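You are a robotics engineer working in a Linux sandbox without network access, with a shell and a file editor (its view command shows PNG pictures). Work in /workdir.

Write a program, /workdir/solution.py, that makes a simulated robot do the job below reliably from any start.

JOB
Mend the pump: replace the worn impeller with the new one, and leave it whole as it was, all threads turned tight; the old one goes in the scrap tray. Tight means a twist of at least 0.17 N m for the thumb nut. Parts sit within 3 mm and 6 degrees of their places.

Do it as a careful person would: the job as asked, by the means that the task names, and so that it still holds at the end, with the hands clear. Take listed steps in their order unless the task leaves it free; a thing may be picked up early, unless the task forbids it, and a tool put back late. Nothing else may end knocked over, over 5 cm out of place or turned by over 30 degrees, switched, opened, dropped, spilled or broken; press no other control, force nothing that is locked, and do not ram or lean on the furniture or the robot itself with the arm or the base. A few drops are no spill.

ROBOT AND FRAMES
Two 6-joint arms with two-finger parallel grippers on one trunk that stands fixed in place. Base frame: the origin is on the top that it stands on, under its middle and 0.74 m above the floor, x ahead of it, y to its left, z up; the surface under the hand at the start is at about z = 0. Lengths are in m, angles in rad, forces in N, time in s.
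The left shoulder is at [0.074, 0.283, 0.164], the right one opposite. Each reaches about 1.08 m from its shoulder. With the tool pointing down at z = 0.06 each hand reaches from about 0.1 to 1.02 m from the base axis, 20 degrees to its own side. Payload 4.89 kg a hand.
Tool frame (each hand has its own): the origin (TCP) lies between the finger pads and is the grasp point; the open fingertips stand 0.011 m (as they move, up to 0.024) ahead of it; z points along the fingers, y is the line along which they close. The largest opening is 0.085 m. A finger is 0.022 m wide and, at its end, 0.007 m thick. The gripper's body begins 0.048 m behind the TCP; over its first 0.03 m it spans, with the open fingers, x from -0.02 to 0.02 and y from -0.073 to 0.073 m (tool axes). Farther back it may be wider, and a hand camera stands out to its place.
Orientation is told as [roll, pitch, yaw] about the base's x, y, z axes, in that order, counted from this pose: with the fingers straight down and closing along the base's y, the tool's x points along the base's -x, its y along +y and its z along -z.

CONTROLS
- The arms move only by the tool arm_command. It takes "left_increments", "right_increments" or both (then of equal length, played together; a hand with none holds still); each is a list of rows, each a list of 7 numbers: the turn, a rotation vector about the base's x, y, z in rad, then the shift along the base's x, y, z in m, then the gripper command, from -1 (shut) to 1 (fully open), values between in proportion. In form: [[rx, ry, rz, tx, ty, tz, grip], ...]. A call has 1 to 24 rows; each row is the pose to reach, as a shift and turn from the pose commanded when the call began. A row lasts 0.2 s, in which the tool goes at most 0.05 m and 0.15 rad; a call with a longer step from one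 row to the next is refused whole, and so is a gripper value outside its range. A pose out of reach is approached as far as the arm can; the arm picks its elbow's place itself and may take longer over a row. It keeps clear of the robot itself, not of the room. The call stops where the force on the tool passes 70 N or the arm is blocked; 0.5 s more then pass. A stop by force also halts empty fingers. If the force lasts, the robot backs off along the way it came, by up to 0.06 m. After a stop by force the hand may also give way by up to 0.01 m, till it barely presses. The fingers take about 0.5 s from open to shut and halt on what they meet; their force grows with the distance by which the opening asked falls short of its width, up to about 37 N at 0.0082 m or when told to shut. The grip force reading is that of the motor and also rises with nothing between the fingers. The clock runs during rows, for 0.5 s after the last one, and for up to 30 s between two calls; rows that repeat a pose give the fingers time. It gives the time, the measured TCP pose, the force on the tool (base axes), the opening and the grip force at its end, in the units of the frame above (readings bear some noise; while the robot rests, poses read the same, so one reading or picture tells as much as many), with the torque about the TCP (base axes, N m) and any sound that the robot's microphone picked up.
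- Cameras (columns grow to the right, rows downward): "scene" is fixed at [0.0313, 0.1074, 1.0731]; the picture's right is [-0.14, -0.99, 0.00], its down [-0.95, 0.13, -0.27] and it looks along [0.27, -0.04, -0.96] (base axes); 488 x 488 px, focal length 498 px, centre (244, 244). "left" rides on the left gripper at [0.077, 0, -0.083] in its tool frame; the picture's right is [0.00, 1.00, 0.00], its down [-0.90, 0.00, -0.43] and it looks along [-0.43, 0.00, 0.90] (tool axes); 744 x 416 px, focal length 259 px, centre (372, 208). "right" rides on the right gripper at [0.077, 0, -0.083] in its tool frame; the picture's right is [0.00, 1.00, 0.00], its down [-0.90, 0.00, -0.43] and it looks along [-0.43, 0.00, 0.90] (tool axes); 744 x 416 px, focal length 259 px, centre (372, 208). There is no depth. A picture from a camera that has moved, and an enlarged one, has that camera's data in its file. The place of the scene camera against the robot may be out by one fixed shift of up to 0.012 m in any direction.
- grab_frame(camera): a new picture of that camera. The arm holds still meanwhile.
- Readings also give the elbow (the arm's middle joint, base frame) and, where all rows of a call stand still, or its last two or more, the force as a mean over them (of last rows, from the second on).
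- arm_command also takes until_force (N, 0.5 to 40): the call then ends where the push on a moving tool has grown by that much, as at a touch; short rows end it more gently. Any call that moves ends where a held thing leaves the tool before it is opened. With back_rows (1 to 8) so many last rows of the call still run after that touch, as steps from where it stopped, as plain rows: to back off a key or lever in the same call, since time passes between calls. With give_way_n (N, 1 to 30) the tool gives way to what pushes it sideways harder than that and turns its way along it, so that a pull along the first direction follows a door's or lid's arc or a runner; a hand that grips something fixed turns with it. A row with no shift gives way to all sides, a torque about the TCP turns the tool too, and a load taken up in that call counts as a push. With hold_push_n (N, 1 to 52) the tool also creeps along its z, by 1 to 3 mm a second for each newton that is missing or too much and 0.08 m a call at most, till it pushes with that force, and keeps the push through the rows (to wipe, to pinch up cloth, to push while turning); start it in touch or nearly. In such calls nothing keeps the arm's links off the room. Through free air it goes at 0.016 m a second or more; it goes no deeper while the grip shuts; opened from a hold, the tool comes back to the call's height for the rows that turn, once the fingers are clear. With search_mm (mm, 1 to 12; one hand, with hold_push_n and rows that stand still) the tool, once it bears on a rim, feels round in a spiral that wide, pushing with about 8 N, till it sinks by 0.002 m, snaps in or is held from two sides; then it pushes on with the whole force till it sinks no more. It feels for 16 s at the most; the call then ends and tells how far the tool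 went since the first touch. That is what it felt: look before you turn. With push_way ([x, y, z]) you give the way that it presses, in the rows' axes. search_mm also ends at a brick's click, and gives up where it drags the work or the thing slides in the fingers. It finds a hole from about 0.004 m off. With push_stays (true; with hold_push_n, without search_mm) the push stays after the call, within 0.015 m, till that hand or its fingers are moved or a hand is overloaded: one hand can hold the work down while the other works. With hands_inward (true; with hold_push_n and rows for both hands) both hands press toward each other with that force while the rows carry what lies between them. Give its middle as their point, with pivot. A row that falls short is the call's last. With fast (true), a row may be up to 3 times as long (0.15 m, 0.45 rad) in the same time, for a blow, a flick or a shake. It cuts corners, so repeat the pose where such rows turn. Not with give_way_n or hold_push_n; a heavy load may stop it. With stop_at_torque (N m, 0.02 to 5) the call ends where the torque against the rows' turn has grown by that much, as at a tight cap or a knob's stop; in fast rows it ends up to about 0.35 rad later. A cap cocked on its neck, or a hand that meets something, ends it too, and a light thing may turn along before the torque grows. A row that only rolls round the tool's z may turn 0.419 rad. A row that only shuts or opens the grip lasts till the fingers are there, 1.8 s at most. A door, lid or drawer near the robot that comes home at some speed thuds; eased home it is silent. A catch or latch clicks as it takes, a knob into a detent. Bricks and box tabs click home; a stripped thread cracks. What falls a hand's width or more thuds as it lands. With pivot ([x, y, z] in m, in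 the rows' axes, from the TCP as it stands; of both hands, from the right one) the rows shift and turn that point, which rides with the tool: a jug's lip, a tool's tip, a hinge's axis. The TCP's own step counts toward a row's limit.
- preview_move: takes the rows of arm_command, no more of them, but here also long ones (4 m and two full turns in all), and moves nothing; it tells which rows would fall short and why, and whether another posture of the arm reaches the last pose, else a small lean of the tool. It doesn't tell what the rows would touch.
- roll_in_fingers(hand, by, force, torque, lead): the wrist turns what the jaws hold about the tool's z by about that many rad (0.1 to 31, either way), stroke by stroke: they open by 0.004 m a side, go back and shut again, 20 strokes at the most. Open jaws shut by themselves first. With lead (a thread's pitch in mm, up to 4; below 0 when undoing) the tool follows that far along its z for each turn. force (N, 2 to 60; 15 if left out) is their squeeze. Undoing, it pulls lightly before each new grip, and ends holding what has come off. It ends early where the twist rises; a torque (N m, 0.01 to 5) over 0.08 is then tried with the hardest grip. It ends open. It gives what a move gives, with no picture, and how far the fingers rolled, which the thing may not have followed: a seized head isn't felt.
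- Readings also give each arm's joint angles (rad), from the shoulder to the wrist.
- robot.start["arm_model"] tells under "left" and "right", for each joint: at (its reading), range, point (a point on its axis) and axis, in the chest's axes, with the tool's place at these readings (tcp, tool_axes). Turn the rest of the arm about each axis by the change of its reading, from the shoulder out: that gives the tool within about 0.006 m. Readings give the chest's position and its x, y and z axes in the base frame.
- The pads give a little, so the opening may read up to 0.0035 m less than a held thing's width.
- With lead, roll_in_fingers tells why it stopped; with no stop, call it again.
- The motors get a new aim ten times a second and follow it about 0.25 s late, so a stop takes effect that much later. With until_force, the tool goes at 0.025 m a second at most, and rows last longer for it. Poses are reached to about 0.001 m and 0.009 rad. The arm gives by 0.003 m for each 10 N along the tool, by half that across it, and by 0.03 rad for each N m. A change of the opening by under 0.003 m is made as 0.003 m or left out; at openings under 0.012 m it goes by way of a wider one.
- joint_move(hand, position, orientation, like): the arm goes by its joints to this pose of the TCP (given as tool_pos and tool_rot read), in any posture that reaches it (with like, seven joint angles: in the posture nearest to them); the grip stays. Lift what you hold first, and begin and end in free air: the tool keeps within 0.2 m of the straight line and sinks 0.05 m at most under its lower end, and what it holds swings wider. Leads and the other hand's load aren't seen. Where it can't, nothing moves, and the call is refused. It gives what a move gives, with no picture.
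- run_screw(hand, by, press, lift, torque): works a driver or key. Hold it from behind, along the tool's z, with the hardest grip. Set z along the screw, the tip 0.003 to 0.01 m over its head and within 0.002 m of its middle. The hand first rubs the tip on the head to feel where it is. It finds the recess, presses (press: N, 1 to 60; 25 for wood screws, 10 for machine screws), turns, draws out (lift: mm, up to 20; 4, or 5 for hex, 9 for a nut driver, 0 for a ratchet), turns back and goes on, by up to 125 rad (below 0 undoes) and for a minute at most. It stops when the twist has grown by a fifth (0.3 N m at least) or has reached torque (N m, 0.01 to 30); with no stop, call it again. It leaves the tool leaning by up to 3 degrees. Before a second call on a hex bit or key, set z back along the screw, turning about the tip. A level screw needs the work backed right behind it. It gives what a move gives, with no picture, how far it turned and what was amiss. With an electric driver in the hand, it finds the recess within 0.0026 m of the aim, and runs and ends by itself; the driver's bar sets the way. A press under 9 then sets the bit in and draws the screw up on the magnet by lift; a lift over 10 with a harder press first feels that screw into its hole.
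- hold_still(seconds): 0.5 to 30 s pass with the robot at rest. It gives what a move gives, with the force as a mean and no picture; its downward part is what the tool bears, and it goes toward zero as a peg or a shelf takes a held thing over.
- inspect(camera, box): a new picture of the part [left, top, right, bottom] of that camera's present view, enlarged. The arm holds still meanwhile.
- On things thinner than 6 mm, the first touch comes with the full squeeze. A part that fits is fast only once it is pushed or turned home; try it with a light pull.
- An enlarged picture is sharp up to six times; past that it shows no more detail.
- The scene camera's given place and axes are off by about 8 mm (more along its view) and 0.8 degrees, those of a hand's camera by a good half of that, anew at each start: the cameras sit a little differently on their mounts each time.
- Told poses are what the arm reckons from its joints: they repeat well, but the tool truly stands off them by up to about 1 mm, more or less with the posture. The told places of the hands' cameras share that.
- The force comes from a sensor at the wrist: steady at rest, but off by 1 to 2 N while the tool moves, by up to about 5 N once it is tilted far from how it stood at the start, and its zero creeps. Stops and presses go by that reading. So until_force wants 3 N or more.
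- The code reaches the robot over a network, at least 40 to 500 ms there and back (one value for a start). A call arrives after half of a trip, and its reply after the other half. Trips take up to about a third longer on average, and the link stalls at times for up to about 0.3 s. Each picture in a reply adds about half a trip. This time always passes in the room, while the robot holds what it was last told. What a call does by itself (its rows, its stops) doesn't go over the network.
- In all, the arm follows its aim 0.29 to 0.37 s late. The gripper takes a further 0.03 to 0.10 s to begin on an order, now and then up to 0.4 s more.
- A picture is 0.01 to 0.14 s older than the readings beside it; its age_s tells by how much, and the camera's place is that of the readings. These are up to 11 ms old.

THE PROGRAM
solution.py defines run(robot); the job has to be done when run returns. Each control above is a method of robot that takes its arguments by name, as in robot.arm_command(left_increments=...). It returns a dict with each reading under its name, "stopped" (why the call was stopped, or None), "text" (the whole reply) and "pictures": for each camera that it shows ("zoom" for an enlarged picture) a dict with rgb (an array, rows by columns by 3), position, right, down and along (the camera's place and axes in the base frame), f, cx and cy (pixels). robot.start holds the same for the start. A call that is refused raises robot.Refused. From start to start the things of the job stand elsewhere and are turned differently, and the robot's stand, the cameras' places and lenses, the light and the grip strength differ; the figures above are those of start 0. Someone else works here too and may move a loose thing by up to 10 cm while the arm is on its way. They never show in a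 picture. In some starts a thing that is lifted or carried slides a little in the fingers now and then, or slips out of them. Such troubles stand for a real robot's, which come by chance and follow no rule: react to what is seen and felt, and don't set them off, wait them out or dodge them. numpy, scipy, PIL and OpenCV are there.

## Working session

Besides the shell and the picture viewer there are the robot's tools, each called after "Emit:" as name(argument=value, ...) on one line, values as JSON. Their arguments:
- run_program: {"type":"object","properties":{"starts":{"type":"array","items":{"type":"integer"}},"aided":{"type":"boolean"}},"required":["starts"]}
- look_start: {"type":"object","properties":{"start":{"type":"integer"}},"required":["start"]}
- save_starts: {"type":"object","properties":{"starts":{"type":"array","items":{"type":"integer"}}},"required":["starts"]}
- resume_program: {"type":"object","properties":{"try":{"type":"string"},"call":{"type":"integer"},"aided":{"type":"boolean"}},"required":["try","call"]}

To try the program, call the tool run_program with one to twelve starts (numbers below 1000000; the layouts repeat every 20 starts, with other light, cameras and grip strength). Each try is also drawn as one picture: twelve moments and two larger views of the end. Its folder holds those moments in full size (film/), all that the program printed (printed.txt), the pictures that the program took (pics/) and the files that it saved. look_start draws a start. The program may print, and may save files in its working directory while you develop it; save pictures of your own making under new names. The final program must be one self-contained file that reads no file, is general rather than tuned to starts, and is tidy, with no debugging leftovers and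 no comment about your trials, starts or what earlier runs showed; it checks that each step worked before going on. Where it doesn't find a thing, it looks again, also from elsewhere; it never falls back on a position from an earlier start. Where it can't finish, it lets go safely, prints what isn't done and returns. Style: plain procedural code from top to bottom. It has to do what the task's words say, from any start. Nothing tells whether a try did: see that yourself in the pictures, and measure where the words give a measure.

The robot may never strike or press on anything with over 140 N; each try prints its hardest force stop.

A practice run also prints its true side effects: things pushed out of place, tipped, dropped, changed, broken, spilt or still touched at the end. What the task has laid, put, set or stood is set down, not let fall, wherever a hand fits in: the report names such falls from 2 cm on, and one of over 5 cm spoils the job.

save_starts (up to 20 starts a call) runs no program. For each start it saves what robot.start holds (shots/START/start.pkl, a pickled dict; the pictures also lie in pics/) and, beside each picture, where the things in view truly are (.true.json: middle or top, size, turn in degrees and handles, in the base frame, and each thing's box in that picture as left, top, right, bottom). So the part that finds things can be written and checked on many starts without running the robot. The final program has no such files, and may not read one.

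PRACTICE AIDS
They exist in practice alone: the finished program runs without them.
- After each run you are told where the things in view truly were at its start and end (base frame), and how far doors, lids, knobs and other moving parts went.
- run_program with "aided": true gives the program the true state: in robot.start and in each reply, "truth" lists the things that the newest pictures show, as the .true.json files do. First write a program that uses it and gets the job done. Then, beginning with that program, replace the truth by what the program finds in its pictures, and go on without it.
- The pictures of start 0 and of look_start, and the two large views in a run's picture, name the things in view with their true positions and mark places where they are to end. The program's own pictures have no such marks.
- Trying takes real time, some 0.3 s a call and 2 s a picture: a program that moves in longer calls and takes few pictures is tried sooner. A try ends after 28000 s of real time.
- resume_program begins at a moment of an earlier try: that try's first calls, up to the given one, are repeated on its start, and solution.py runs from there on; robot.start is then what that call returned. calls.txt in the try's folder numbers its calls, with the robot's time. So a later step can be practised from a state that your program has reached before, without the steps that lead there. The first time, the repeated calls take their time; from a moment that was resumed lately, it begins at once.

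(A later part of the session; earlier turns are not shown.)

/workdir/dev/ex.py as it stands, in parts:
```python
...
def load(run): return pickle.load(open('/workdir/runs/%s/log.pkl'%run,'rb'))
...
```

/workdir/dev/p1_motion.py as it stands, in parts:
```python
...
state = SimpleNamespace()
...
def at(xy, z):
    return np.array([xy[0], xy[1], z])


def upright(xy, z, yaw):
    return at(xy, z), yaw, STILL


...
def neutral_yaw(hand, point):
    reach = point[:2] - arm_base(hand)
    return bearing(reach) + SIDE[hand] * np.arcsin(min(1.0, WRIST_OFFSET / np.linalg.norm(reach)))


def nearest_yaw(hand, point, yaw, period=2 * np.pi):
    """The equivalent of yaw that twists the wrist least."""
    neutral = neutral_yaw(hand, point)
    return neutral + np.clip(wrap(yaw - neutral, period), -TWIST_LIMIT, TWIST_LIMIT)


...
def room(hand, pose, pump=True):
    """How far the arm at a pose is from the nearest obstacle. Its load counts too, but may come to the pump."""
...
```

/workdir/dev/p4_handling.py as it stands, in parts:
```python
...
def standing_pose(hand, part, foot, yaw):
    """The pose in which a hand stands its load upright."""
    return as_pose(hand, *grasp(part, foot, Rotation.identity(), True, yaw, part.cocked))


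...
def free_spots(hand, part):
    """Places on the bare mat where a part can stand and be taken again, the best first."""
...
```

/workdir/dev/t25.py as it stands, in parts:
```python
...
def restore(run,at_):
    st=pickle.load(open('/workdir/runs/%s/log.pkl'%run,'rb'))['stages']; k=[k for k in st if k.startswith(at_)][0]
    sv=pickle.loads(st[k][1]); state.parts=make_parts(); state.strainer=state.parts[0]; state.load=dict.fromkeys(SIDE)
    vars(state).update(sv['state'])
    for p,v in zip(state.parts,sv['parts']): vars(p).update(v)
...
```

```bash
cd /workdir/dev; cat p2_vision.py; cat t43.py; cat x7.py; cat ed.py
```

```text
# ---------------------------------------------------------------- pictures

MAT_COLOUR = np.array([110.0, 142.0, 127.0])
# Ranges of hue (degrees), saturation and value, after balancing on the mat.
TINTS = {"mat": ((125, 180), (0.12, 0.6), (0.08, 9)), "white": ((0, 360), (-1, 0.13), (0.6, 9)),
         "grey": ((0, 360), (-1, 0.12), (0.42, 9)), "black": ((0, 360), (-1, 0.3), (0, 0.42)),
         "blue": ((195, 222), (0.27, 2), (0.3, 9)), "red": ((338, 368), (0.16, 2), (0.15, 9)),
         "orange": ((8, 33), (0.3, 2), (0.15, 9)), "brass": ((37, 62), (0.3, 2), (0.25, 9)),
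         "gold": ((28, 112), (0.25, 2), (0.1, 9)), "olive": ((25, 75), (0.1, 0.55), (0.1, 9)),
         "slate": ((183, 260), (0.035, 0.2), (0.1, 0.7))}
# The brass and the cover look different where they catch the light.
EITHER = {"shiny": ("gold", "glare"), "dark": ("black", "slate")}


def mount_of(camera, picture):
    """Where a camera sits on its hand; for the scene camera, in the room."""
    turn = Rotation.from_matrix(np.array([picture["right"], picture["down"], picture["along"]]).T)
    if camera not in SIDE:
        return np.array(picture["position"]), turn
    back = orientation(camera).inv()
    return back.apply(picture["position"] - position(camera)), back * turn


def bare_view(camera, picture):
    return SimpleNamespace(camera=camera, poses={hand: pose_of(hand) for hand in SIDE}, focal=picture["f"],
                           middle=np.array([picture["cx"], picture["cy"]]) - 0.5)


def make_view(camera, picture):
    """A picture balanced on the mat's colour, with the poses of the hands."""
    view, image = bare_view(camera, picture), picture["rgb"].astype(np.float32)
    hue, saturation, value = cv2.split(cv2.cvtColor(image * state.gain[camera] / 255, cv2.COLOR_RGB2HSV))
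    mat = (hue > 115) & (hue < 182) & (saturation > 0.12) & (value > 0.15)
    if mat.mean() > 0.1:
        state.gain[camera] = (MAT_COLOUR / np.median(image[mat], axis=0)).astype(np.float32)
    image = cv2.GaussianBlur(image, (0, 0), 0.6)
    view.hsv = cv2.cvtColor(image * state.gain[camera] / 255, cv2.COLOR_RGB2HSV)
    level = image[..., :2].min(axis=2)
    view.glare = (level > 0.88 * np.percentile(level, 99.98)) & (view.hsv[..., 2] > 0.7)
    return view


def photo(camera):
    return make_view(camera, state.robot.grab_frame(camera=camera)["pictures"][camera])


def close_up(hand, point, half):
    """An enlarged picture of what lies within half of a point."""
    lens = state.robot.start["pictures"][hand]
    pixels = project(bare_view(hand, lens), sheet(point, point[2], half, half).reshape(-1, 3))
    size = np.array(lens["rgb"].shape[1::-1])
    low = np.clip(pixels.min(axis=0), 0, size - 70)
    box = np.r_[low, np.clip(pixels.max(axis=0), low + 70, size)].astype(int).tolist()
    return make_view(hand, state.robot.inspect(camera=hand, box=box)["pictures"]["zoom"])


def camera_pose(view, mount=None):
    offset, turn = mount or state.mount[view.camera]
    if view.camera not in SIDE:
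        return offset, turn
    point, yaw, lean = view.poses[view.camera]
    return point + attitude(yaw, lean).apply(offset), attitude(yaw, lean) * turn


def project(view, points, mount=None):
    place, turn = camera_pose(view, mount)
    local = (points - place) @ turn.as_matrix()
    return view.middle + view.focal * local[..., :2] / np.maximum(local[..., 2:], 1e-3)


def layer(view, name):
    """A picture's brightness ("light", as a logarithm), or where it shows glare or a tint."""
    if name == "light":
        return np.log(view.hsv[..., 2] + 0.05)
    if name == "glare":
        return view.glare * (1 - layer(view, "mat"))
    if name in EITHER:
        return np.maximum(*(layer(view, tint) for tint in EITHER[name]))
    low, high = np.array(TINTS[name]).T
    inside = np.all((view.hsv - low) % 360 < high - low, axis=2).astype(np.float32)
    return inside * (1 - layer(view, "mat")) if name == "black" else inside


def sample(view, values, points, outside=None):
    """The values of a layer at a sheet of points in the room."""
    outside = float(values.mean()) if outside is None else outside
    return cv2.remap(values, project(view, points).astype(np.float32), None, cv2.INTER_LINEAR, borderValue=outside)


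def sheet(centre, z, half, cell):
    """A level square of points; its first index runs along x, its second along y."""
    steps = np.arange(-round(half / cell), round(half / cell) + 1) * cell
    x, y = np.meshgrid(centre[0] + steps, centre[1] + steps, indexing="ij")
    return np.dstack([x, y, np.full_like(x, z)])


def ring_mean(values, inner, outer, cell):
    """For each cell, the mean of the values between two radii round it."""
    steps = np.arange(-int(outer / cell) - 1, int(outer / cell) + 2)
    radius = np.hypot(*np.meshgrid(steps, steps))
    ring = np.clip(outer / cell - radius + 0.5, 0, 1) - (np.clip(inner / cell - radius + 0.5, 0, 1) if inner else 0)
    return cv2.filter2D(values, -1, (ring / ring.sum()).astype(np.float32))


def peak(scores):
    return np.unravel_index(np.argmax(scores), scores.shape)


def outline(view, corners, shrink=1):
    """The pixels that a convex body covers."""
    mask = np.zeros(np.array(view.hsv.shape[:2]) // shrink, np.uint8)
    pixels = np.clip((project(view, corners) + 0.5) / shrink - 0.5, -2000, 2000)
    return cv2.fillConvexPoly(mask, cv2.convexHull((pixels * 16).astype(np.int32)), 1, shift=4)


# ---------------------------------------------------------------- the table

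TABLE_CELL = 0.005
FINGER = np.array([(x, y, z) for x in (-0.02, 0.02)
                   for y, z in ((0.04, 0.014), (0.06, 0.014), (0.08, -0.045), (0.025, -0.06))])
# The leaflet is a tent card; its corners as (towards the reader, along the fold, up).
TENT = np.array([(u, v, z) for u, z in ((0.0965, 0.0), (-0.06, 0.265), (-0.0965, 0.0)) for v in (-0.21, 0.21)])


def table_sheet(z):
    return sheet((0.3, 0.0), z, 0.9, TABLE_CELL)


def hidden_by_robot(view):
    """The pixels that show the arms or the open fingers."""
    mask = np.zeros(view.hsv.shape[:2], np.uint8)
    place, turn = camera_pose(view)
    for hand, pose in view.poses.items():
        for side in (1, -1) if hand == view.camera else ():
            mask |= outline(view, pose[0] + attitude(*pose[1:]).apply(FINGER * [1, side, 1]))
        for ball in arm_balls(hand, pose)[:24 if hand == view.camera else None]:
            if (ball[:3] - place) @ turn.apply(UP) > 0.1:
                mask |= outline(view, ball[:3] + 1.15 * ball[3] * np.vstack([np.eye(3), -np.eye(3)]))
    return mask > 0


def seen_share(views, colour, z):
    """For each table cell, the share of the views that show that colour at that height over it."""
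    shares = [sample(view, np.where(view.hidden, np.float32("nan"), layer(view, colour)), table_sheet(z), np.nan)
              for view in views]
    return (np.nansum(shares, axis=0) / (np.isfinite(shares).sum(axis=0) + 0.5)).astype(np.float32)


def find_mat(views):
    """The table cells within the mat's border, but for those under the robot's feet."""
    labels, _ = ndimage.label(ndimage.binary_opening(seen_share(views, "mat", 0.0) > 0.3, iterations=3))
    mat = ((labels > 0) & (np.bincount(labels.ravel())[labels] * TABLE_CELL ** 2 > 0.04)).astype(np.uint8)
    if not mat.any():
        raise Trouble("the mat was not found")
    feet = cdist(table_sheet(0.0)[..., :2].reshape(-1, 2), [*map(arm_base, SIDE), (-0.02, 0.0)]) < [0.08, 0.08, 0.05]
    return (cv2.fillConvexPoly(mat, cv2.convexHull(cv2.findNonZero(mat)), 1) > 0) & ~feet.any(axis=1).reshape(mat.shape)


def find_leaflet(views):
    """Fit the tent card's outline to the white paper in all views; give its corners."""
    papers = [(1.5 * layer(view, "white") - 1.5 * layer(view, "mat") - 0.5) * ~view.hidden for view in views]
    small = [cv2.resize(paper, np.array(paper.shape[::-1]) // 4, interpolation=cv2.INTER_AREA) for paper in papers]

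    def corners(guess):
        return Rotation.from_rotvec(UP * guess[2]).apply(TENT) + at(guess, 0.0)

    def misfit(guess):
        return -sum(float((outline(view, corners(guess), 4) * paper).sum()) for view, paper in zip(views, small))

    level = table_sheet(0.1)
    votes = sum(sample(view, paper, level, 0.0) for view, paper in zip(views, papers))
    middle = level[peak(np.where(state.mat, ndimage.gaussian_filter(votes, 0.05 / TABLE_CELL), -np.inf))]
    guesses = [at(xy, yaw) for xy in sheet(middle, 0.0, 0.12, 0.06).reshape(-1, 3) for yaw in np.arange(16) * np.pi / 8]
    fits = [minimise(misfit, guess, [0.03, 0.03, 0.2]) for guess in sorted(guesses, key=misfit)[:6]]
    return corners(min(fits, key=misfit))


def minimise(cost, guess, steps):
    simplex = guess + np.vstack([np.zeros(len(steps)), np.diag(steps)])
    options = {"initial_simplex": simplex, "xatol": min(steps) / 30, "fatol": np.inf}
    return optimize.minimize(cost, guess, method="Nelder-Mead", options=options).x


def patch_scores(views, colour, z, radius):
    """For each table cell, how well the views agree on a lone patch of that colour at that height over it."""
    votes = seen_share(views, colour, z)
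    scores = ring_mean(votes, 0, radius, TABLE_CELL) - 2 * ring_mean(votes, 1.6 * radius, 2.4 * radius, TABLE_CELL)
    return scores * ndimage.binary_erosion(state.mat, iterations=4)


def find_patch(views, colour, z, radius):
    scores = patch_scores(views, colour, z, radius)
    return table_sheet(z)[peak(scores)][:2] if scores.max() > 0.15 else None


def hide_leaflet(views):
    for view in views:
        view.hidden = hidden_by_robot(view) | (outline(view, state.leaflet) > 0)


def read_table(views):
    """Find the leaflet and the bare mat; give where the pump, the tray and the new impeller are."""
    for view in views:
        view.hidden = hidden_by_robot(view)
    state.mat = find_mat(views)
    state.leaflet = find_leaflet(views)
    state.bare = state.mat & ndimage.binary_closing(seen_share(views, "mat", 0.0) > 0.5)
    pump = find_patch(views, "blue", 0.188, 0.05)
    hide_leaflet(views)
    return pump, find_patch(views, "red", 0.01, 0.06), find_patch(views, "orange", 0.018, 0.02)
from t25 import *
CASES=[('034_start120','undo the first',1,(0.2092,0.0642),(0.205,0.1333,0),(0,0,1),None),
('034_start124','undo the first',1,(0.1976,0.0829),(0.187,0.152,0),(0,0,1),None),
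('034_start129','undo the second',2,(0.6571,-0.0627),(0.7162,-0.0914,0.011),(-0.685,-0.7285,0),None),
('034_start131','lift off',3,(0.1857,-0.0897),(0.1027,-0.184,0),(0,0,1),-69),
('034_start133','lift off',3,(0.2523,0.0095),(0.456,-0.0294,0.018),(0,0,-1),106),
('034_start133','put the cover',3,(0.2523,0.0095),(0.225,-0.072,0),(0,0,1),-38),
('034_start137','lift off',3,(0.1834,0.0338),(0.2235,0.116,0),(0,0,1),-65),
('034_start123','tighten the second',2,(0.579,-0.108),(0.578,-0.182,0.026),(0,0,-1),None)]
for run,st,k,pump,foot,axis,yaw in CASES:
    restore(run,st); part=state.parts[k]; state.pump.xy=np.array(pump); axis=np.array(axis,float); axis/=np.linalg.norm(axis)
    if yaw is not None: part.heading=np.radians(yaw)
    length=at(heading(part.heading),0)
    across=np.cross(axis,length if abs(axis[2])==1 else -UP); across/=np.linalg.norm(across)
    sq=Rotation.from_matrix(np.c_[np.cross(across,axis),across,axis]); foot=np.array(foot,float)
    t=time.time(); P=plan_grips(part,foot,sq); t=time.time()-t
    part.xy=middle_of(part,foot,sq)[:2]
    Q=plan_grips(part,at(part.xy,0.003+FINGER_LENGTH-part.hold),Rotation.from_rotvec(UP*part.heading))
    f=lambda P:[(h[0],int(np.degrees(p[1])),bh,int(round(np.degrees(c))),round(room(h,p),3)) for h,p,bh,c in P[:4]]
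    print(run,part.name,'r %.3f'%distance(part.xy,pump),'t %.1f'%t,len(P),f(P),'| fetch',len(Q),f(Q))

plain_move, plain_stage, plain_spots = move, stage, free_spots
DEV.todo, DEV.now = None, None
def stage(steps, count):
    if DEV.todo is None:
        DEV.rng = np.random.default_rng(int(abs(state.robot.start["pictures"]["scene"]["rgb"].astype(float).sum())) % 100000)
        names = ["undo the first nut", "undo the second", "lift off the cover", "put the worn", "fit the new", "put the cover", "tighten the first", "tighten the second"]
        DEV.todo = list(DEV.rng.choice(names, 3, replace=False))
        print("Trouble plan:", [str(x) for x in DEV.todo])
    DEV.now = any(steps[count][0].startswith(n) for n in DEV.todo)
    plain_stage(steps, count)
def free_spots(hand, part):
    spots = plain_spots(hand, part)
    if part.name == "strainer" or DEV.rng.random() < 0.5: return spots
    return spots[np.argsort(np.linalg.norm(spots - arm_base(OTHER[hand]), axis=1))]
def move(hand, pose):
    part = state.load[hand]
    if DEV.now and part and position(hand)[2] > CARRY_Z + part.hold - 0.012 and pose_of(hand)[2] @ pose_of(hand)[2] < 0.01:
        xy = state.pump.xy + (0.052 + part.size * DEV.rng.uniform(0.5, 1.1)) * heading(DEV.rng.uniform(0, 6.3))
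        way = upright(xy, CARRY_Z + part.hold, nearest_yaw(hand, xy, tool_yaw(hand)))
        if is_free(hand, way):
            DEV.now = False
            plain_move(hand, way)
            note("DROP", part.name, position(hand), state.pump.xy)
            state.robot.arm_command(**{hand + "_increments": [[0, 0, 0, 0, 0, 0, float(min(1, (reading(hand, "opening") + 0.012) / 0.0425 - 1))]]})
            jaws(hand, 0.0)
    plain_move(hand, pose)
def sub(f,*pairs):
    s=open('/workdir/dev/'+f).read()
    for a,b in zip(pairs[::2],pairs[1::2]):
        assert s.count(a)==1,(s.count(a),a)
        s=s.replace(a,b)
    open('/workdir/dev/'+f,'w').write(s)
def between(f,a,b,new):
    s=open('/workdir/dev/'+f).read(); assert s.count(a)==1,(s.count(a),a); i=s.index(a); j=s.index(b,i+1) if b else len(s)
    open('/workdir/dev/'+f,'w').write(s[:i]+new+s[j:])
```

```bash
cd /workdir/dev; cat p3_parts.py p3b_lying.py; cat p9_dev.py
```

```text
# ---------------------------------------------------------------- parts seen from close by

# A pattern is the least score that counts and its rings: (layer, inner radius, outer radius, weight).
STRAINER_RIM = (0.4, [("blue", 0.044, 0.048, 0.25), ("blue", 0.044, 0.052, 0.25), ("blue", 0.044, 0.056, 0.25),
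                      ("blue", 0.044, 0.06, 0.25), ("blue", 0.06, 0.075, -1)])
FLANGE = (0.3, [("grey", 0.046, 0.053, 1), ("grey", 0.056, 0.061, -1)])
GASKET = (0.15, [("light", 0.0254, 0.0262, -1), ("light", 0.0244, 0.0251, 0.5), ("light", 0.0266, 0.0273, 0.5)])
POST = (0.05, [("light", 0.0052, 0.0066, 1), ("light", 0.0074, 0.0088, -1)])
STUD = (0.25, [("light", 0, 0.0015, 0.6), ("light", 0, 0.0025, 0.4), ("light", 0.0033, 0.006, -1)])
NUT_FACE = (0.92, [("shiny", 0.004, 0.0105, 1), ("brass", 0.016, 0.022, -1), ("glare", 0, 0.002, -0.5),
                   ("light", 0.0032, 0.006, 0.5), ("light", 0, 0.0026, -0.5)])
COVER_PLATE = (0.45, [("dark", 0, 0.027, 1), ("dark", 0.047, 0.056, -1)])
IMPELLER_DISC = (0.5, [("orange", 0, 0.022, 1), ("orange", 0.027, 0.035, -1)])
WORN_DISC = (0.4, [("olive", 0, 0.022, 1), ("olive", 0.027, 0.035, -1)])
HUB_FACE = (0.25, [("light", 0.003, 0.0055, 0.7), ("light", 0, 0.0023, -0.7), ("mat", 0, 0.012, -1)])
TRAY = (0.3, [("red", 0, 0.075, 1), ("mat", 0, 0.075, -1)])
IN_TRAY = (1.1, [("olive", 0, 0.018, 1), ("red", 0.027, 0.04, 1)])
BARE_MAT = (0.93, [("mat", 0, 0.055, 1)])

# Heights on the pump, and how far the studs stand from its axis.
SPOUT_Z, FLANGE_Z, GASKET_Z, COVER_Z, STUD_Z, NUT_TOP, RIM_Z = 0.099, 0.129, 0.150, 0.152, 0.166, 0.180, 0.185
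STUD_RADIUS = 0.036


def locate(view, pattern, guess, reach, others=()):
    """The middle of a round thing that lies at the height of guess and within reach of it, or None."""
    least, rings = pattern
    layers = {name: layer(view, name) for name, *_ in rings}
    coarse = max(0.0004, reach / 130)
    for cell, half in ((coarse, reach), (0.0002, 2 * coarse)):
        points = sheet(guess, guess[2], half, cell)
        scores = np.zeros(points.shape[:2])
        for name, inner, outer, weight in rings:
            edge = int(outer / cell) + 2
            values = sample(view, layers[name], sheet(guess, guess[2], (len(points) // 2 + edge) * cell, cell))
            scores += weight * ring_mean(values, inner, outer, cell)[edge:-edge, edge:-edge]
        if guess[2] < 0.1 and reach > 0.05:
            scores -= 9 * sample(view, outline(view, state.leaflet).astype(np.float32), points, 1.0)
        for other in others:
            scores -= 9 * (np.linalg.norm(points[..., :2] - other, axis=2) < 0.025)
        guess = points[peak(scores)]
    note("locate", pattern, scores.max(), guess) #DEV
    return guess if scores.max() > least else None


# Each reader takes a view and a guess; it gives a thing's middle and the heading of its axis, or None.

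def round_reader(pattern, reach):
    def read(view, guess):
        middle = locate(view, pattern, guess, reach)
        return None if middle is None else (middle, 0.0)
    return read


def read_strainer(view, guess):
    """The strainer's top, and the heading of one of its 24 spokes."""
    middle = locate(view, STRAINER_RIM, guess, 0.02)
    if middle is None:
        return None
    angles = np.linspace(0, 2 * np.pi, 720, endpoint=False)
    points = middle + np.linspace(0.036, 0.042, 6)[:, None, None] * np.c_[heading(angles).T, 0 * angles]
    return middle, np.angle(sample(view, layer(view, "blue"), points).mean(axis=0) @ np.exp(24j * angles)) / 24


def read_nuts(view, guess):
    """The point midway between the two nuts on the pump."""
    first = locate(view, NUT_FACE, guess, STUD_RADIUS + 0.012)
    second = None if first is None else locate(view, NUT_FACE, 2 * guess - first, 0.025, [first[:2]])
    if second is None or abs(distance(first, second) - 2 * STUD_RADIUS) > 0.009:
        return None
    return (first + second) / 2, bearing(first - second)


def read_chamber(view, guess):
    """The gasket of the open pump, and the posts under the studs, which are found by their glittering threads."""
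    middle = locate(view, GASKET, guess, 0.008)
    if middle is None:
        return None
    light = layer(view, "light")
    glitter = np.abs(light - cv2.GaussianBlur(light, (0, 0), view.focal / 250))
    angles = np.linspace(0, 2 * np.pi, 1440, endpoint=False)
    circle = middle + STUD_RADIUS * np.c_[heading(angles).T, 0 * angles]
    points = circle + np.linspace(0.004, 0.014, 20)[:, None, None] * UP
    scores = ndimage.gaussian_filter1d(sample(view, glitter, points).mean(axis=0), 12, mode="wrap")
    arm = STUD_RADIUS * at(heading(angles[np.argmax(scores[:720] * scores[720:])]), 0.0)
    first, second = locate(view, POST, middle + arm, 0.004), locate(view, POST, middle - arm, 0.004)
    if first is None or second is None or distance((first + second) / 2, middle) > 0.002:
        return None
    return middle, bearing(first - second)


def cover_edge(grown):
    """Points round the cover's plate, whose outline is stretched over three circles."""
    angles = np.linspace(0, 2 * np.pi, 180, endpoint=False)
    extent = np.maximum(0.028, STUD_RADIUS * np.abs(np.cos(angles)) + 0.009) + grown
    radii = (extent / np.maximum(np.cos(angles[:, None] - angles), 1e-6)).min(axis=1)
    return radii * np.exp(1j * angles)


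def read_cover(view, guess):
    """The cover's plate, from the step to dark round its edge."""
    cell, half = 0.0003, 0.066
    dark = cv2.GaussianBlur(sample(view, layer(view, "dark"), sheet(guess, guess[2], half, cell)), (0, 0), 3)
    edges = np.array([cover_edge(-0.001), cover_edge(0.001)])

    def misfit(fit):
        points = (edges * np.exp(1j * fit[2]) + complex(fit[0] + half, fit[1] + half)) / cell
        inside, outside = ndimage.map_coordinates(dark, [points.real, points.imag], order=1, mode="nearest")
        return (outside - inside).mean()

    guesses = [at(xy, yaw) for xy in sheet((0, 0), 0.0, 0.014, 0.002).reshape(-1, 3)
               for yaw in np.arange(30) * np.pi / 30]
    fit = minimise(misfit, min(guesses, key=misfit), [0.001, 0.001, 0.03])
    note("cover", -misfit(fit), guess + at(fit, 0.0), np.degrees(fit[2])) #DEV
    return (guess + at(fit, 0.0), fit[2]) if misfit(fit) < -0.25 else None


def locate_spout(views, centre):
    """The heading of the pale stub that sticks out of the pump's side, or None."""
    angles = np.linspace(-np.pi, np.pi, 720, endpoint=False)
    radii = np.linspace(0.056, 0.062, 6)[:, None]
    points = np.dstack([centre[0] + radii * np.cos(angles), centre[1] + radii * np.sin(angles),
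                        np.full((len(radii), len(angles)), SPOUT_Z)])
    total, weight = 0.0, 0.3
    for view in views:
        pale = sample(view, layer(view, "grey"), points).mean(axis=0)
        stub = ndimage.uniform_filter1d(pale, 29, mode="wrap")
        stub -= np.maximum(np.roll(stub, 29), np.roll(stub, -29)) / 2 + (np.roll(stub, 29) + np.roll(stub, -29)) / 4
        in_sight = np.clip(((camera_pose(view)[0][:2] - centre[:2]) @ heading(angles) - 0.01) / 0.03, 0, 1)
        total, weight = total + stub * in_sight, weight + in_sight
    scores = ndimage.gaussian_filter1d(total / weight, 3, mode="wrap")
    note("spout", scores.max(), np.degrees(angles[np.argmax(scores)])) #DEV
    return angles[np.argmax(scores)] if scores.max() > 0.25 else None


def crossing(views, points):
    """Where the lines of sight from the views through these points meet; upright lines keep the points' height."""
    matrix, target = 0.02 * np.diag(UP), 0.02 * UP * points[0]
    for view, point in zip(views, points):
        ray = point - camera_pose(view)[0]
        across = np.eye(3) - np.outer(ray, ray) / (ray @ ray)
        matrix, target = matrix + across, target + across @ point
    return np.linalg.solve(matrix, target)


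def fit_height(hand, views, guess):
    """Correct how far back a hand camera sits, by how large the strainer's rim looks from straight above."""
    cell, errors = 0.001, np.linspace(-0.036, 0.036, 37)
    scores = np.zeros(len(errors))
    for view in views:
        blue = layer(view, "blue")
        for k, error in enumerate(errors):
            top = sample(view, blue, sheet(guess, guess[2] + error, 0.09, cell))
            scores[k] += (ring_mean(top, 0.045, 0.052, cell) - ring_mean(top, 0.041, 0.056, cell)).max() / len(views)
    note("height", hand, scores.max(), errors[np.argmax(scores)]) #DEV
    if scores.max() > 0.2:
        offset, turn = state.mount[hand]
        state.mount[hand] = offset + errors[np.argmax(scores)] * UP, turn


def fit_mount(hand, sightings, marks):
    """Correct a hand camera's mount so that all sightings (view, index of the mark, pixel) agree."""
    offset, turn = state.mount[hand]

    def mount(x):
        return offset + x[:3], turn * Rotation.from_rotvec(x[3:6])

    def moved(x):
        return [mark + at(by, 0.0) for mark, by in zip(marks, x[6:].reshape(-1, 2))]

    def errors(x):
        misses = [(project(view, moved(x)[k], mount(x)) - pixel) * 250 / view.focal for view, k, pixel in sightings]
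        return np.concatenate([*misses, x[:3] * 40, x[3:6] * 10])

    fit = optimize.least_squares(errors, np.zeros(6 + 2 * len(marks)), loss="soft_l1", f_scale=0.3, x_scale=0.01)
    state.mount[hand] = mount(fit.x)
    note("mount", hand, len(sightings), np.median(np.abs(fit.fun[:-6])), np.abs(fit.fun[:-6]).max(), fit.x[:6] * 1000) #DEV
    return moved(fit.x)


# ---------------------------------------------------------------- parts that lie any way up
# A shape is a list of convex pieces, each given by points round it; z counts from the part's foot.

def turned(*profile):
    angles = np.linspace(0, 2 * np.pi, 20, endpoint=False)
    return np.vstack([np.c_[radius * heading(angles).T, np.full(len(angles), z)] for radius, z in profile])


NUT_SHAPE = [turned((0.0064, 0), (0.0064, 0.002)), turned((0.0048, 0), (0.0048, 0.012)),
             turned((0.0048, 0.012), (0.0114, 0.0155), (0.0114, 0.026))]
STRAINER_SHAPE = [turned((0.052, 0), (0.052, 0.0545)), turned((0.0148, 0.054), (0.0148, 0.072))]
IMPELLER_SHAPE = [turned((0.022, 0), (0.022, 0.002), (0.02, 0.0065), (0.008, 0.014)),
                  turned((0.007, 0), (0.007, 0.024))]
COVER_SHAPE = [np.array([(edge.real, edge.imag, z) for edge in cover_edge(0.0)[::3] for z in (0, 0.003)]),
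               turned((0.014, 0), (0.014, 0.018))]
PUMP_SHAPE = turned((0.058, 0), (0.058, 0.135), (0.045, 0.18))


def middle_of(part, foot, turn):
    return foot + part.half * turn.apply(UP)


def lowest_of(part, foot, turn):
    return foot[2] + turn.apply(np.vstack(part.shape))[:, 2].min()


def silhouette(view, part, foot, turn):
    return np.bitwise_or.reduce([outline(view, foot + turn.apply(piece), 3) for piece in part.shape])


def tint_evidence(view, part, guess):
    """For each pixel of a reduced picture, 1 where it shows a part's tint, -1 where not and 0 where it is hidden."""
    width = int(0.06 * part.size * view.focal / np.linalg.norm(camera_pose(view)[0] - guess)) * 2 + 1
    tint, hidden = layer(view, part.tint), hidden_by_robot(view)
    if guess[2] < 0.1:
        hidden |= outline(view, at(state.pump.xy, 0.0) + PUMP_SHAPE) > 0
    else:
        tint *= 1 - layer(view, "white")
    tint = cv2.morphologyEx(tint, cv2.MORPH_CLOSE, np.ones((width, width)))
    return cv2.resize((2 * tint - 1) * ~hidden, np.array(tint.shape[::-1]) // 3, interpolation=cv2.INTER_AREA)


def support(masks, evidence):
    """The mean evidence within masks, as far as they are in sight; less than two whole views count for less."""
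    total = sum((mask * seen).sum() / (mask.sum() + 1.0) for mask, seen in zip(masks, evidence))
    in_sight = sum((mask * (seen != 0)).sum() / (mask.sum() + 1.0) for mask, seen in zip(masks, evidence))
    return total / max(in_sight, 2.0)


def fit_shape(views, part, guess):
    """How a part lies whose middle is near guess, by its outlines in several views: (foot, rotation), or None.

    Where the outlines leave it open which end is up, the way that was tried in vain is avoided."""
    evidence = [tint_evidence(view, part, guess) for view in views]
    areas = [silhouette(view, part, guess - part.half * UP, Rotation.identity()).sum() + 1.0 for view in views]

    def placed(fit):
        turn = Rotation.from_rotvec([fit[3], fit[4], 0.0]) * Rotation.from_rotvec(UP * fit[5])
        return guess + fit[:3] - part.half * turn.apply(UP), turn

    def misfit(fit):
        foot, turn = placed(fit)
        lowest, axis = lowest_of(part, foot, turn), turn.apply(UP)
        match = np.mean([(silhouette(view, part, foot, turn) * seen).sum() / area
                         for view, seen, area in zip(views, evidence, areas)])
        unlikely = 30 * max(-lowest, 0) + 5 * np.clip(lowest, 0, 0.025) if guess[2] < 0.1 else -0.04 * axis[2]
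        return unlikely + 0.1 * axis @ part.doubt + 10 * max(np.linalg.norm(fit[:3]) - part.size, 0) - match

    steps = np.r_[np.full(3, part.size / 5), 0.3, 0.3, 0.3]
    yaws = np.arange(6 if part.name == "cover" else 1) * np.pi / 6
    attitudes = [np.r_[tilt * heading(k * np.pi / 4), yaw] for yaw in yaws for tilt in np.arange(5) * np.pi / 4
                 for k in range(8 if tilt else 1)]
    best = np.zeros(6)
    for _ in range(3):
        starts = sorted((np.r_[best[:3], turn] for turn in attitudes), key=misfit)
        right_way_up = [start for start in starts if np.hypot(*start[3:5]) < 1.6]
        upside_down = [start for start in starts if np.hypot(*start[3:5]) >= 1.6]
        best = min((minimise(misfit, minimise(misfit, start, steps), steps / 3)
                    for start in [best, *right_way_up[:2], *upside_down[:2]]), key=misfit)
    foot, turn = placed(best)
    inside = [silhouette(view, part, foot, turn) for view in views]
    beside = [cv2.dilate(mask, np.ones((3, 3)), iterations=int(mask.sum() ** 0.5 / 6) + 1) - mask for mask in inside]
    note("shape", part.name, (support(inside, evidence), support(beside, evidence)), foot, turn.apply(UP)) #DEV
    sunk = distance(foot, state.pump.xy) < 0.03 and guess[2] + best[2] < min(part.seat, GASKET_Z) + part.half - 0.008
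    return (foot, turn) if support(inside, evidence) - support(beside, evidence) > 1.2 and not sunk else None


def likeliest_place(views, part, ruled_out):
    """Where, on the table or on the pump, the views best agree on a part's tint; None where they don't.

    Places near to where the part was last count for more."""
    places = []
    for floor in (0.002, GASKET_Z):
        cells = table_sheet(floor + part.half)
        from_pump = np.linalg.norm(cells[..., :2] - state.pump.xy, axis=2)
        scores = patch_scores(views, part.tint, floor + part.half, 0.55 * part.size)
        scores *= from_pump < 0.035 + part.size if floor == GASKET_Z else from_pump > 0.04 + part.size / 2
        for other in ruled_out:
            scores *= np.linalg.norm(cells - other, axis=2) > 0.8 * part.size
        scores *= (scores > 0.08) / (1 + (np.linalg.norm(cells[..., :2] - part.xy, axis=2) / 0.4) ** 2)
        places.append((scores.max(), cells[peak(scores)]))
    score, place = max(places, key=lambda place: place[0])
    note("likely", part.name, score, place) #DEV
    return place if score > 0 else None


import pickle, sys, traceback, base64, copy
np.set_printoptions(precision=4, suppress=True, linewidth=250)
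DEV = SimpleNamespace(verbose=False, calls=0, pics=[], notes=[], stages={}, truth={}, last={}, parts=None)
RESUME = None
STOP = None
NAMES = {id(v): k for k, v in list(globals().items()) if isinstance(v, tuple) and k.isupper()}


def fmt(a):
    if isinstance(a, (float, np.floating)): return "%.4g" % a
    if isinstance(a, tuple) and id(a) in NAMES: return NAMES[id(a)]
    if isinstance(a, (tuple, list)): return "(" + " ".join(map(fmt, a)) + ")"
    return str(a)


def note(*a):
    print("%4d %6.1f" % (DEV.calls, state.reply["time_s"]), *map(fmt, a))


class Spy:
    def __init__(self, robot):
        self.r, self.start, self.Refused = robot, robot.start, robot.Refused

    def __getattr__(self, name):
        def call(**kw):
            DEV.calls += 1
            if __import__("time").time() - DEV.t0 > 5400: print("Not done: dev cap"); raise SystemExit
            reply = getattr(self.r, name)(**kw)
            if name in ("grab_frame", "inspect"):
                DEV.pics.append(dict(call=DEV.calls, camera=kw["camera"], zoom=name == "inspect", truth=reply.get("truth"),
                                     where=[f.name for f in traceback.extract_stack()[:-1]][-6:],
                                     read={k: v for k, v in state.reply.items() if k not in ("pictures", "text", "truth")},
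                                     mount=state.mount[kw["camera"]], gain=state.gain[kw["camera"]]))
                seen = {}
                for x in reply.get("truth") or []:
                    seen.setdefault(x["name"], []).append((x.get("centre", x.get("top")), x.get("yaw"), x.get("tilt")))
                for k, v in seen.items():
                    old = DEV.last.setdefault(k, [])
                    for w in v:
                        if not any(np.abs(np.subtract(w[0], o[0])).max() < 0.0025 and abs((w[2] or 0) - (o[2] or 0)) < 2 for o in old[-3:]) and w[0][2] < 0.19:
                            old.append(w); note("      TRUE", k, *w)
            elif name == "preview_move":
                if "would fall short" in reply["text"]: note("preview", reply["text"][:170])
            else:
                if DEV.verbose:
                    for h in SIDE:
                        if h + "_increments" in kw:
                            note("   call", h, len(kw[h + "_increments"]), np.array(reply[h + "_tool_pos"]), np.array(reply[h + "_wrist_force"]), np.array(reply[h + "_torque"]), reply[h + "_opening"], (reply["stopped"] or "")[:70], [f.name for f in traceback.extract_stack()[:-2]][-3:])
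                if reply.get("heard"): note("HEARD", reply["heard"])
                if reply["stopped"] and "as much as was asked" not in reply["stopped"]: note("STOPPED", reply["stopped"][:200])
            return reply
        return call


def peek(hand):
    part = state.load[hand]
    close_up(hand, position(hand) + (part.hold - part.face) * orientation(hand).apply(UP), part.size)
    DEV.pics[-1]["part"] = part.name
    names = {"nut": "thumb nut", "cover": "pump cover", "strainer": "pump strainer"}
    T = [x for x in DEV.pics[-1]["truth"] or [] if x["name"] == names.get(part.name, part.name)]
    if T:
        x = min(T, key=lambda x: np.linalg.norm(x["centre"] - position(hand)))
        note("HELD", part.name, np.round(orientation(hand).inv().apply(x["centre"] - position(hand)) * 1000, 1), "tilt", x["tilt"],
             "yaw", round(np.degrees(wrap(np.radians(x["yaw"]) - tool_yaw(hand))), 1), reading(hand, "opening"))


def plain(x):
    return {k: v for k, v in vars(x).items() if k not in ("read", "pattern", "take_off", "shape")}


def stage(steps, count):
    note("=====", steps[count][0])
    DEV.stages[steps[count][0]] = (DEV.calls, pickle.dumps(dict(
        state={k: v for k, v in vars(state).items() if k not in ("robot", "reply", "parts", "strainer", "load", "scores")},
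        parts=[plain(p) for p in state.parts])))
    pickle.dump(dict(pics=DEV.pics, stages=DEV.stages), open("log.pkl", "wb"))
    if STOP and steps[count][0].startswith(STOP): raise SystemExit


def resume(steps):
    if RESUME is None: return steps
    name, DEV.calls, blob = RESUME
    saved = pickle.loads(base64.b64decode(blob))
    vars(state).update(saved["state"])
    for p, v in zip(state.parts, saved["parts"]): vars(p).update(v)
    return steps[[s[0] for s in steps].index(name):]


plain_run = run


def run(robot):
    OUT, sys.stdout = sys.stdout, open("notes.txt", "w", buffering=1)
    DEV.t0 = __import__("time").time()
    try:
        plain_run(Spy(robot))
    except SystemExit:
        pass
    except Exception:
        traceback.print_exc(file=sys.stdout)
    finally:
        pickle.dump(dict(pics=DEV.pics, stages=DEV.stages), open("log.pkl", "wb"))
        print("END", DEV.calls, state.reply["time_s"], int(__import__("time").time() - DEV.t0))
        sys.stdout.close()
        sys.stdout = sys.__stdout__ if OUT is None else OUT
        print("".join([l for l in open("notes.txt") if l.startswith(("Trouble", "Not done", "The pump", "END", "The hands")) or "Error" in l])[:500])
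```

```bash
cd /workdir/dev; mkdir -p v6; cp p*.py v6/; cat t25.py; OMP_NUM_THREADS=1 python3 t43.py
```

```text
from off import *
def restore(run,at_):
    st=pickle.load(open('/workdir/runs/%s/log.pkl'%run,'rb'))['stages']; k=[k for k in st if k.startswith(at_)][0]
    sv=pickle.loads(st[k][1]); state.parts=make_parts(); state.strainer=state.parts[0]; state.load=dict.fromkeys(SIDE)
    vars(state).update(sv['state'])
    for p,v in zip(state.parts,sv['parts']): vars(p).update(v)
if __name__=='__main__':
  restore('026_start3','put the cover')
  g=np.array([0.38,-0.555,0.011])
  print(state.leaflet)
  for h in (0.09,0.16,0.25):
    z=g[2]+h; yaws=neutral_yaw('right',g)+np.linspace(-2.36,2.36,4)
    print([round(room('right',upright(g[:2]-(0.01+0.55*h)*heading(y),z,y)),3) for y in yaws])
  for hand,p in (('left',(0.216,-0.245,0.38)),('left',(0.257,-0.187,0.04)),('right',(0.2686,0.3432,0.0477)),('right',(0.185,0.305,0.05))):
    p=np.array(p); print(hand,p,[round(gap(arm_balls(hand,upright(p,p[2],neutral_yaw(hand,p)+t)),arm_balls(OTHER[hand],rest_pose(OTHER[hand]))),3) for t in np.linspace(-2.6,2.6,9)])
  ims=[vw(d).raw for d in pics('026_start0') if 882<=d['call']<=894]
  mont(ims,3,scale=0.55)
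034_start120 nut r 0.069 t 0.5 2 [('r', -90, True, -20, np.float64(0.002)), ('l', -90, True, -20, np.float64(0.002))] | fetch 2 [('r', -90, True, -20, np.float64(0.003)), ('l', -90, True, -20, np.float64(0.003))]
034_start124 nut r 0.070 t 0.5 4 [('l', -90, True, -20, np.float64(0.003)), ('l', -60, True, -20, np.float64(0.001)), ('r', -90, True, -20, np.float64(0.003)), ('r', -60, True, -20, np.float64(0.001))] | fetch 4 [('l', -90, True, -20, np.float64(0.003)), ('l', -60, True, -20, np.float64(0.002)), ('r', -90, True, -20, np.float64(0.003)), ('r', -60, True, -20, np.float64(0.002))]
034_start129 nut r 0.063 t 0.1 0 [] | fetch 0 []
034_start131 cover r 0.126 t 0.1 6 [('r', 111, True, 0, np.float64(0.01)), ('r', -69, True, 0, np.float64(0.007)), ('r', 111, True, -20, np.float64(0.028)), ('r', -68, True, 20, np.float64(0.01))] | fetch 6 [('r', 111, True, 0, np.float64(0.011)), ('r', -69, True, 0, np.float64(0.007)), ('r', 111, True, -20, np.float64(0.028)), ('r', -69, True, 20, np.float64(0.009))]
034_start133 cover r 0.207 t 0.1 10 [('r', -74, False, 0, np.float64(0.002)), ('r', 106, False, 0, np.float64(0.002)), ('l', -74, False, 0, np.float64(0.002)), ('l', 105, False, 0, np.float64(0.002))] | fetch 10 [('r', -74, True, 0, np.float64(0.0)), ('r', 106, True, 0, np.float64(0.0)), ('l', 105, True, 0, np.float64(0.0)), ('l', -74, True, 0, np.float64(0.0))]
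034_start133 cover r 0.086 t 0.1 0 [] | fetch 0 []
034_start137 cover r 0.091 t 0.1 2 [('r', -65, True, -20, np.float64(0.004)), ('l', -65, True, -20, np.float64(0.004))] | fetch 2 [('r', -65, True, -20, np.float64(0.004)), ('l', -65, True, -20, np.float64(0.004))]
034_start123 nut r 0.074 t 0.4 4 [('r', 89, False, -20, np.float64(0.007)), ('r', 59, False, -20, np.float64(0.001)), ('r', 119, False, -20, np.float64(0.0)), ('l', 59, False, -20, np.float64(0.001))] | fetch 4 [('r', 89, True, -20, np.float64(0.008)), ('r', 59, True, -20, np.float64(0.002)), ('r', 119, True, -20, np.float64(0.001)), ('l', 59, True, -20, np.float64(0.002))]
```

```bash
cd /workdir/runs/034_start123; grep -v -e locate -e "TRUE" -e "spin" notes.txt | tail -90 | cut -c1-230
```

```text
    ~~~~^^^^^^^^^
  File "solution.py", line 1685, in fit_nut
    hand = reach_for(nut) if nut.place == "pump" else install(nut, start_thread)
                                                      ~~~~~~~^^^^^^^^^^^^^^^^^^^
  File "solution.py", line 1420, in install
    if part.square and put_on(hand, part):
                       ~~~~~~^^^^^^^^^^^^
  File "solution.py", line 1653, in start_thread
    tip = find_stud(hand, nut.side)
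  File "solution.py", line 1643, in find_stud
    found = pinpoint(hand, at(stud(side), STUD_Z), CARRY_Z + 0.04, yaw, round_reader(STUD, 0.005), 0.035)
  File "solution.py", line 949, in pinpoint
    if approach(hand, upright(guess[:2] + 0.8 * stand_off(hand) * heading(look), z, look)):
       ~~~~~~~~^^^^^^^^^^^^^^^^^^^^^^^^^^^^^^^^^^^^^^^^^^^^^^^^^^^^^^^^^^^^^^^^^^^^^^^^^^^
  File "solution.py", line 399, in approach
    return can_reach(hand, pose) and travel(hand, pose) and swing(hand, pose)
                                     ~~~~~~^^^^^^^^^^^^
  File "solution.py", line 277, in travel
    return swing(hand, aloft(hand, pose, z))
  File "solution.py", line 215, in swing
    move(hand, pose)
    ~~~~^^^^^^^^^^^^
  File "solution.py", line 1996, in move
    jaws(hand, 0.0)
    ~~~~^^^^^^^^^^^
  File "solution.py", line 254, in jaws
    send(hand, [(STILL, STILL)])
    ~~~~^^^^^^^^^^^^^^^^^^^^^^^^
  File "solution.py", line 169, in send
    raise Trouble("the %s slipped out of the fingers" % part.name)
<run_path>.Trouble: the nut slipped out of the fingers
Trouble: the nut slipped out of the fingers.
 916 1531.9 likely nut 0.5092 [ 0.585 -0.03   0.015]
 933 1564.5 shape nut (0.9245 -0.9402) [ 0.5867 -0.027   0.    ] [ 0.0011 -0.0013  1.    ]
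 938 1593.6 gather nut right ([ 0.5867 -0.0196  0.0423] -1.573 [-0.3491  0.0007  0.    ]) True -0.3491
 949 1610.5 grip [ 0.5864 -0.0192  0.0423] 0.0228
 952 1613.4 preview right hand would fall short: row 14, 15, 16, 17, 18 (row 14: joint 3 at its end (1 is at the shoulder); short by 0.016 m and 0.0 rad; no clear posture reaches the last po
Traceback (most recent call last):
  File "solution.py", line 1850, in run
    step(*things)
    ~~~~^^^^^^^^^
  File "solution.py", line 1685, in fit_nut
    hand = reach_for(nut) if nut.place == "pump" else install(nut, start_thread)
                                                      ~~~~~~~^^^^^^^^^^^^^^^^^^^
  File "solution.py", line 1422, in install
    put_aside(hand)
    ~~~~~~~~~^^^^^^
  File "solution.py", line 1228, in put_aside
    raise Trouble("there is no room for the %s" % part.name)
<run_path>.Trouble: there is no room for the nut
Trouble: there is no room for the nut.
 955 1613.4 preview right hand would fall short: row 14, 15, 16, 17, 18 (row 14: joint 3 at its end (1 is at the shoulder); short by 0.013 m and 0.0 rad; no clear posture reaches the last po
Traceback (most recent call last):
  File "solution.py", line 1849, in run
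    stand_back()
    ~~~~~~~~~~^^
  File "solution.py", line 1808, in stand_back
    put_aside(hand)
    ~~~~~~~~~^^^^^^
  File "solution.py", line 1228, in put_aside
    raise Trouble("there is no room for the %s" % part.name)
<run_path>.Trouble: there is no room for the nut
Trouble: there is no room for the nut.
 958 1613.4 preview right hand would fall short: row 14, 15, 16, 17, 18 (row 14: joint 3 at its end (1 is at the shoulder); short by 0.013 m and 0.0 rad; no clear posture reaches the last po
Traceback (most recent call last):
  File "solution.py", line 1849, in run
    stand_back()
    ~~~~~~~~~~^^
  File "solution.py", line 1808, in stand_back
    put_aside(hand)
    ~~~~~~~~~^^^^^^
  File "solution.py", line 1228, in put_aside
    raise Trouble("there is no room for the %s" % part.name)
<run_path>.Trouble: there is no room for the nut
Trouble: there is no room for the nut.
 961 1613.4 preview right hand would fall short: row 14, 15, 16, 17, 18 (row 14: joint 3 at its end (1 is at the shoulder); short by 0.016 m and 0.0 rad; no clear posture reaches the last po
Traceback (most recent call last):
  File "solution.py", line 1849, in run
    stand_back()
    ~~~~~~~~~~^^
  File "solution.py", line 1808, in stand_back
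    put_aside(hand)
    ~~~~~~~~~^^^^^^
  File "solution.py", line 1228, in put_aside
    raise Trouble("there is no room for the %s" % part.name)
<run_path>.Trouble: there is no room for the nut
Trouble: there is no room for the nut.
Not done: tighten the second nut; tighten the first nut; snap the strainer on; clear the hands.
 964 1613.4 preview right hand would fall short: row 14, 15, 16, 17, 18 (row 14: joint 3 at its end (1 is at the shoulder); short by 0.016 m and 0.0 rad; no clear posture reaches the last po
END 972 1668.3 2139
```

```bash
cd /workdir/dev; cat > t44.py <<'E'
from t25 import *
restore('034_start123','tighten the second')
part=state.parts[2]; part.place='hand'; part.cocked=-0.349; state.load['right']=part
print(state.pump.xy,state.tray.xy,[(p.name,p.place,p.xy) for p in state.parts],state.leaflet)
S=free_spots('right',part); print(len(S))
for xy in S[:60]:
    yaw=nearest_yaw('right',xy,-1.573,np.pi)
    pose=standing_pose('right',part,at(xy,0),yaw)
    poses = [upright(xy, part.hold, neutral_yaw('right', xy) + turn) for turn in np.linspace(-2.4, 2.4, 7)]
    print(xy,round(yaw,2),round(room('right',pose),3),np.round([room('right',w) for w in poses],3))
E
OMP_NUM_THREADS=1 python3 t44.py
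```

```text
[ 0.57850372 -0.10736636] [0.508  0.1806] [('strainer', 'aside', array([0.69996375, 0.10082331])), ('nut', 'aside', array([ 0.42004158, -0.54129716])), ('nut', 'hand', array([0.3603236 , 0.23986802])), ('cover', 'pump', array([ 0.57861359, -0.10768873])), ('worn impeller', 'tray', array([0.50767228, 0.18136268])), ('new impeller', 'pump', array([ 0.57837378, -0.10727344]))] [[ 0.40985642 -0.33308601  0.        ]
 [ 0.39011986  0.08645001  0.        ]
 [ 0.25352931 -0.34044022  0.265     ]
 [ 0.23379275  0.07909579  0.265     ]
 [ 0.21706963 -0.34215542  0.        ]
 [ 0.19733307  0.07738059  0.        ]]
282
[ 0.74 -0.24] 1.57 0.024 [0.034 0.034 0.034 0.034 0.034 0.034 0.034]
[ 0.76 -0.22] 1.57 0.018 [0.027 0.027 0.027 0.027 0.027 0.027 0.027]
[ 0.76 -0.2 ] 1.57 0.02 [0.028 0.028 0.028 0.028 0.028 0.028 0.028]
[ 0.76 -0.24] 1.57 0.017 [0.026 0.026 0.026 0.026 0.026 0.026 0.026]
[ 0.78 -0.18] 1.57 0.014 [0.018 0.018 0.018 0.018 0.018 0.018 0.018]
[ 0.78 -0.16] 1.57 0.015 [0.018 0.018 0.018 0.018 0.018 0.018 0.018]
[ 0.76 -0.26] 1.57 0.015 [0.025 0.025 0.025 0.025 0.025 0.025 0.025]
[ 0.78 -0.2 ] 1.57 0.013 [0.019 0.019 0.019 0.019 0.019 0.019 0.019]
[ 0.78 -0.22] 1.57 0.011 [0.019 0.019 0.019 0.019 0.019 0.019 0.019]
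[ 0.74 -0.22] 1.57 0.026 [0.035 0.035 0.022 0.035 0.035 0.035 0.035]
[ 0.76 -0.28] 1.57 0.013 [0.024 0.024 0.024 0.024 0.024 0.024 0.024]
[ 0.78 -0.24] 1.57 0.009 [0.018 0.018 0.018 0.018 0.018 0.018 0.018]
[ 0.78 -0.26] 1.57 0.007 [0.017 0.017 0.017 0.017 0.017 0.017 0.017]
[ 0.74 -0.26] 1.57 0.022 [0.033 0.033 0.033 0.033 0.033 0.033 0.033]
[ 0.76 -0.18] 1.57 0.021 [0.028 0.028 0.021 0.028 0.028 0.028 0.028]
[ 0.76 -0.3 ] -1.57 0.026 [0.022 0.022 0.022 0.022 0.022 0.022 0.022]
[ 0.78 -0.28] 1.57 0.006 [0.016 0.016 0.016 0.016 0.016 0.016 0.016]
[ 0.78 -0.14] 1.57 0.015 [0.016 0.016 0.016 0.016 0.016 0.016 0.016]
[ 0.8  -0.24] 1.57 0.001 [0.01 0.01 0.01 0.01 0.01 0.01 0.01]
[ 0.8  -0.22] 1.57 0.003 [0.009 0.009 0.009 0.009 0.009 0.009 0.009]
[ 0.78 -0.3 ] -1.57 0.016 [0.014 0.014 0.014 0.014 0.014 0.014 0.014]
[ 0.8  -0.26] 1.57 -0.0 [0.009 0.009 0.009 0.009 0.009 0.009 0.009]
[ 0.76 -0.32] -1.57 0.025 [0.02 0.02 0.02 0.02 0.02 0.02 0.02]
[ 0.78 -0.32] -1.57 0.017 [0.012 0.012 0.012 0.012 0.012 0.012 0.012]
[ 0.72 -0.24] 1.57 0.031 [0.042 0.042 0.02  0.042 0.042 0.042 0.042]
[ 0.8  -0.28] 1.57 -0.002 [0.008 0.008 0.008 0.008 0.008 0.008 0.008]
[ 0.74 -0.2 ] 1.57 0.028 [0.037 0.037 0.011 0.027 0.037 0.037 0.037]
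[0.46 0.02] 1.57 0.013 [ 0.041  0.041  0.017  0.021  0.034 -0.001  0.018]
[ 0.76 -0.16] 1.57 0.022 [0.028 0.028 0.016 0.02  0.028 0.028 0.028]
[ 0.8 -0.2] 1.57 0.005 [0.009 0.009 0.009 0.009 0.009 0.009 0.009]
[ 0.8 -0.3] -1.57 0.007 [0.006 0.006 0.006 0.006 0.006 0.006 0.006]
[ 0.78 -0.34] -1.57 0.015 [0.011 0.011 0.011 0.011 0.011 0.011 0.011]
[ 0.74 -0.28] 1.57 0.021 [0.032 0.032 0.032 0.032 0.032 0.032 0.032]
[ 0.72 -0.22] 1.57 0.033 [0.043 0.034 0.007 0.03  0.043 0.043 0.043]
[ 0.8  -0.32] -1.57 0.007 [0.004 0.004 0.004 0.004 0.004 0.004 0.004]
[ 0.78 -0.12] 1.57 0.015 [0.015 0.015 0.015 0.015 0.015 0.015 0.015]
[ 0.78 -0.36] -1.57 0.014 [0.009 0.009 0.009 0.009 0.009 0.009 0.009]
[ 0.76 -0.34] -1.57 0.023 [0.018 0.018 0.018 0.018 0.018 0.018 0.018]
[ 0.76 -0.14] 1.57 0.023 [0.027 0.027 0.014 0.013 0.027 0.027 0.027]
[ 0.8  -0.34] -1.57 0.007 [0.003 0.003 0.003 0.003 0.003 0.003 0.003]
[ 0.8  -0.18] 1.57 0.006 [0.008 0.008 0.008 0.008 0.008 0.008 0.008]
[ 0.78 -0.38] -1.57 0.012 [0.007 0.007 0.007 0.007 0.007 0.007 0.007]
[ 0.76 -0.12] 1.57 0.024 [0.025 0.025 0.015 0.008 0.025 0.025 0.025]
[ 0.8  -0.36] -1.57 0.006 [0.001 0.001 0.001 0.001 0.001 0.001 0.001]
[ 0.74 -0.18] 1.57 0.029 [0.037 0.037 0.002 0.014 0.037 0.037 0.037]
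[ 0.82 -0.32] -1.57 -0.003 [-0.004 -0.004 -0.004 -0.004 -0.004 -0.004 -0.004]
[ 0.72 -0.26] 1.57 0.029 [0.04  0.04  0.033 0.04  0.04  0.04  0.04 ]
[ 0.82 -0.34] -1.57 -0.002 [-0.005 -0.005 -0.005 -0.005 -0.005 -0.005 -0.005]
[ 0.82 -0.3 ] -1.57 -0.004 [-0.002 -0.002 -0.002 -0.002 -0.002 -0.002 -0.002]
[ 0.8  -0.38] -1.57 0.005 [-0. -0. -0. -0. -0. -0. -0.]
[ 0.76 -0.1 ] 1.57 0.023 [0.024 0.024 0.019 0.007 0.024 0.024 0.024]
[ 0.74 -0.3 ] -1.57 0.034 [0.03 0.03 0.03 0.03 0.03 0.03 0.03]
[ 0.82 -0.28] 1.57 -0.009 [0. 0. 0. 0. 0. 0. 0.]
[ 0.82 -0.36] -1.57 -0.002 [-0.007 -0.007 -0.007 -0.007 -0.007 -0.007 -0.007]
[ 0.78 -0.1 ] 1.57 0.014 [0.013 0.013 0.013 0.013 0.013 0.013 0.013]
[ 0.8  -0.16] 1.57 0.007 [0.008 0.008 0.008 0.008 0.008 0.008 0.008]
[ 0.8 -0.4] -1.57 0.002 [-0.001 -0.001 -0.001 -0.001 -0.001 -0.001 -0.001]
[ 0.82 -0.26] 1.57 -0.008 [0.001 0.001 0.001 0.001 0.001 0.001 0.001]
[ 0.82 -0.38] -1.57 -0.004 [-0.008 -0.008 -0.008 -0.008 -0.008 -0.008 -0.008]
[ 0.76 -0.36] -1.57 0.022 [0.016 0.016 0.016 0.016 0.016 0.016 0.016]
```

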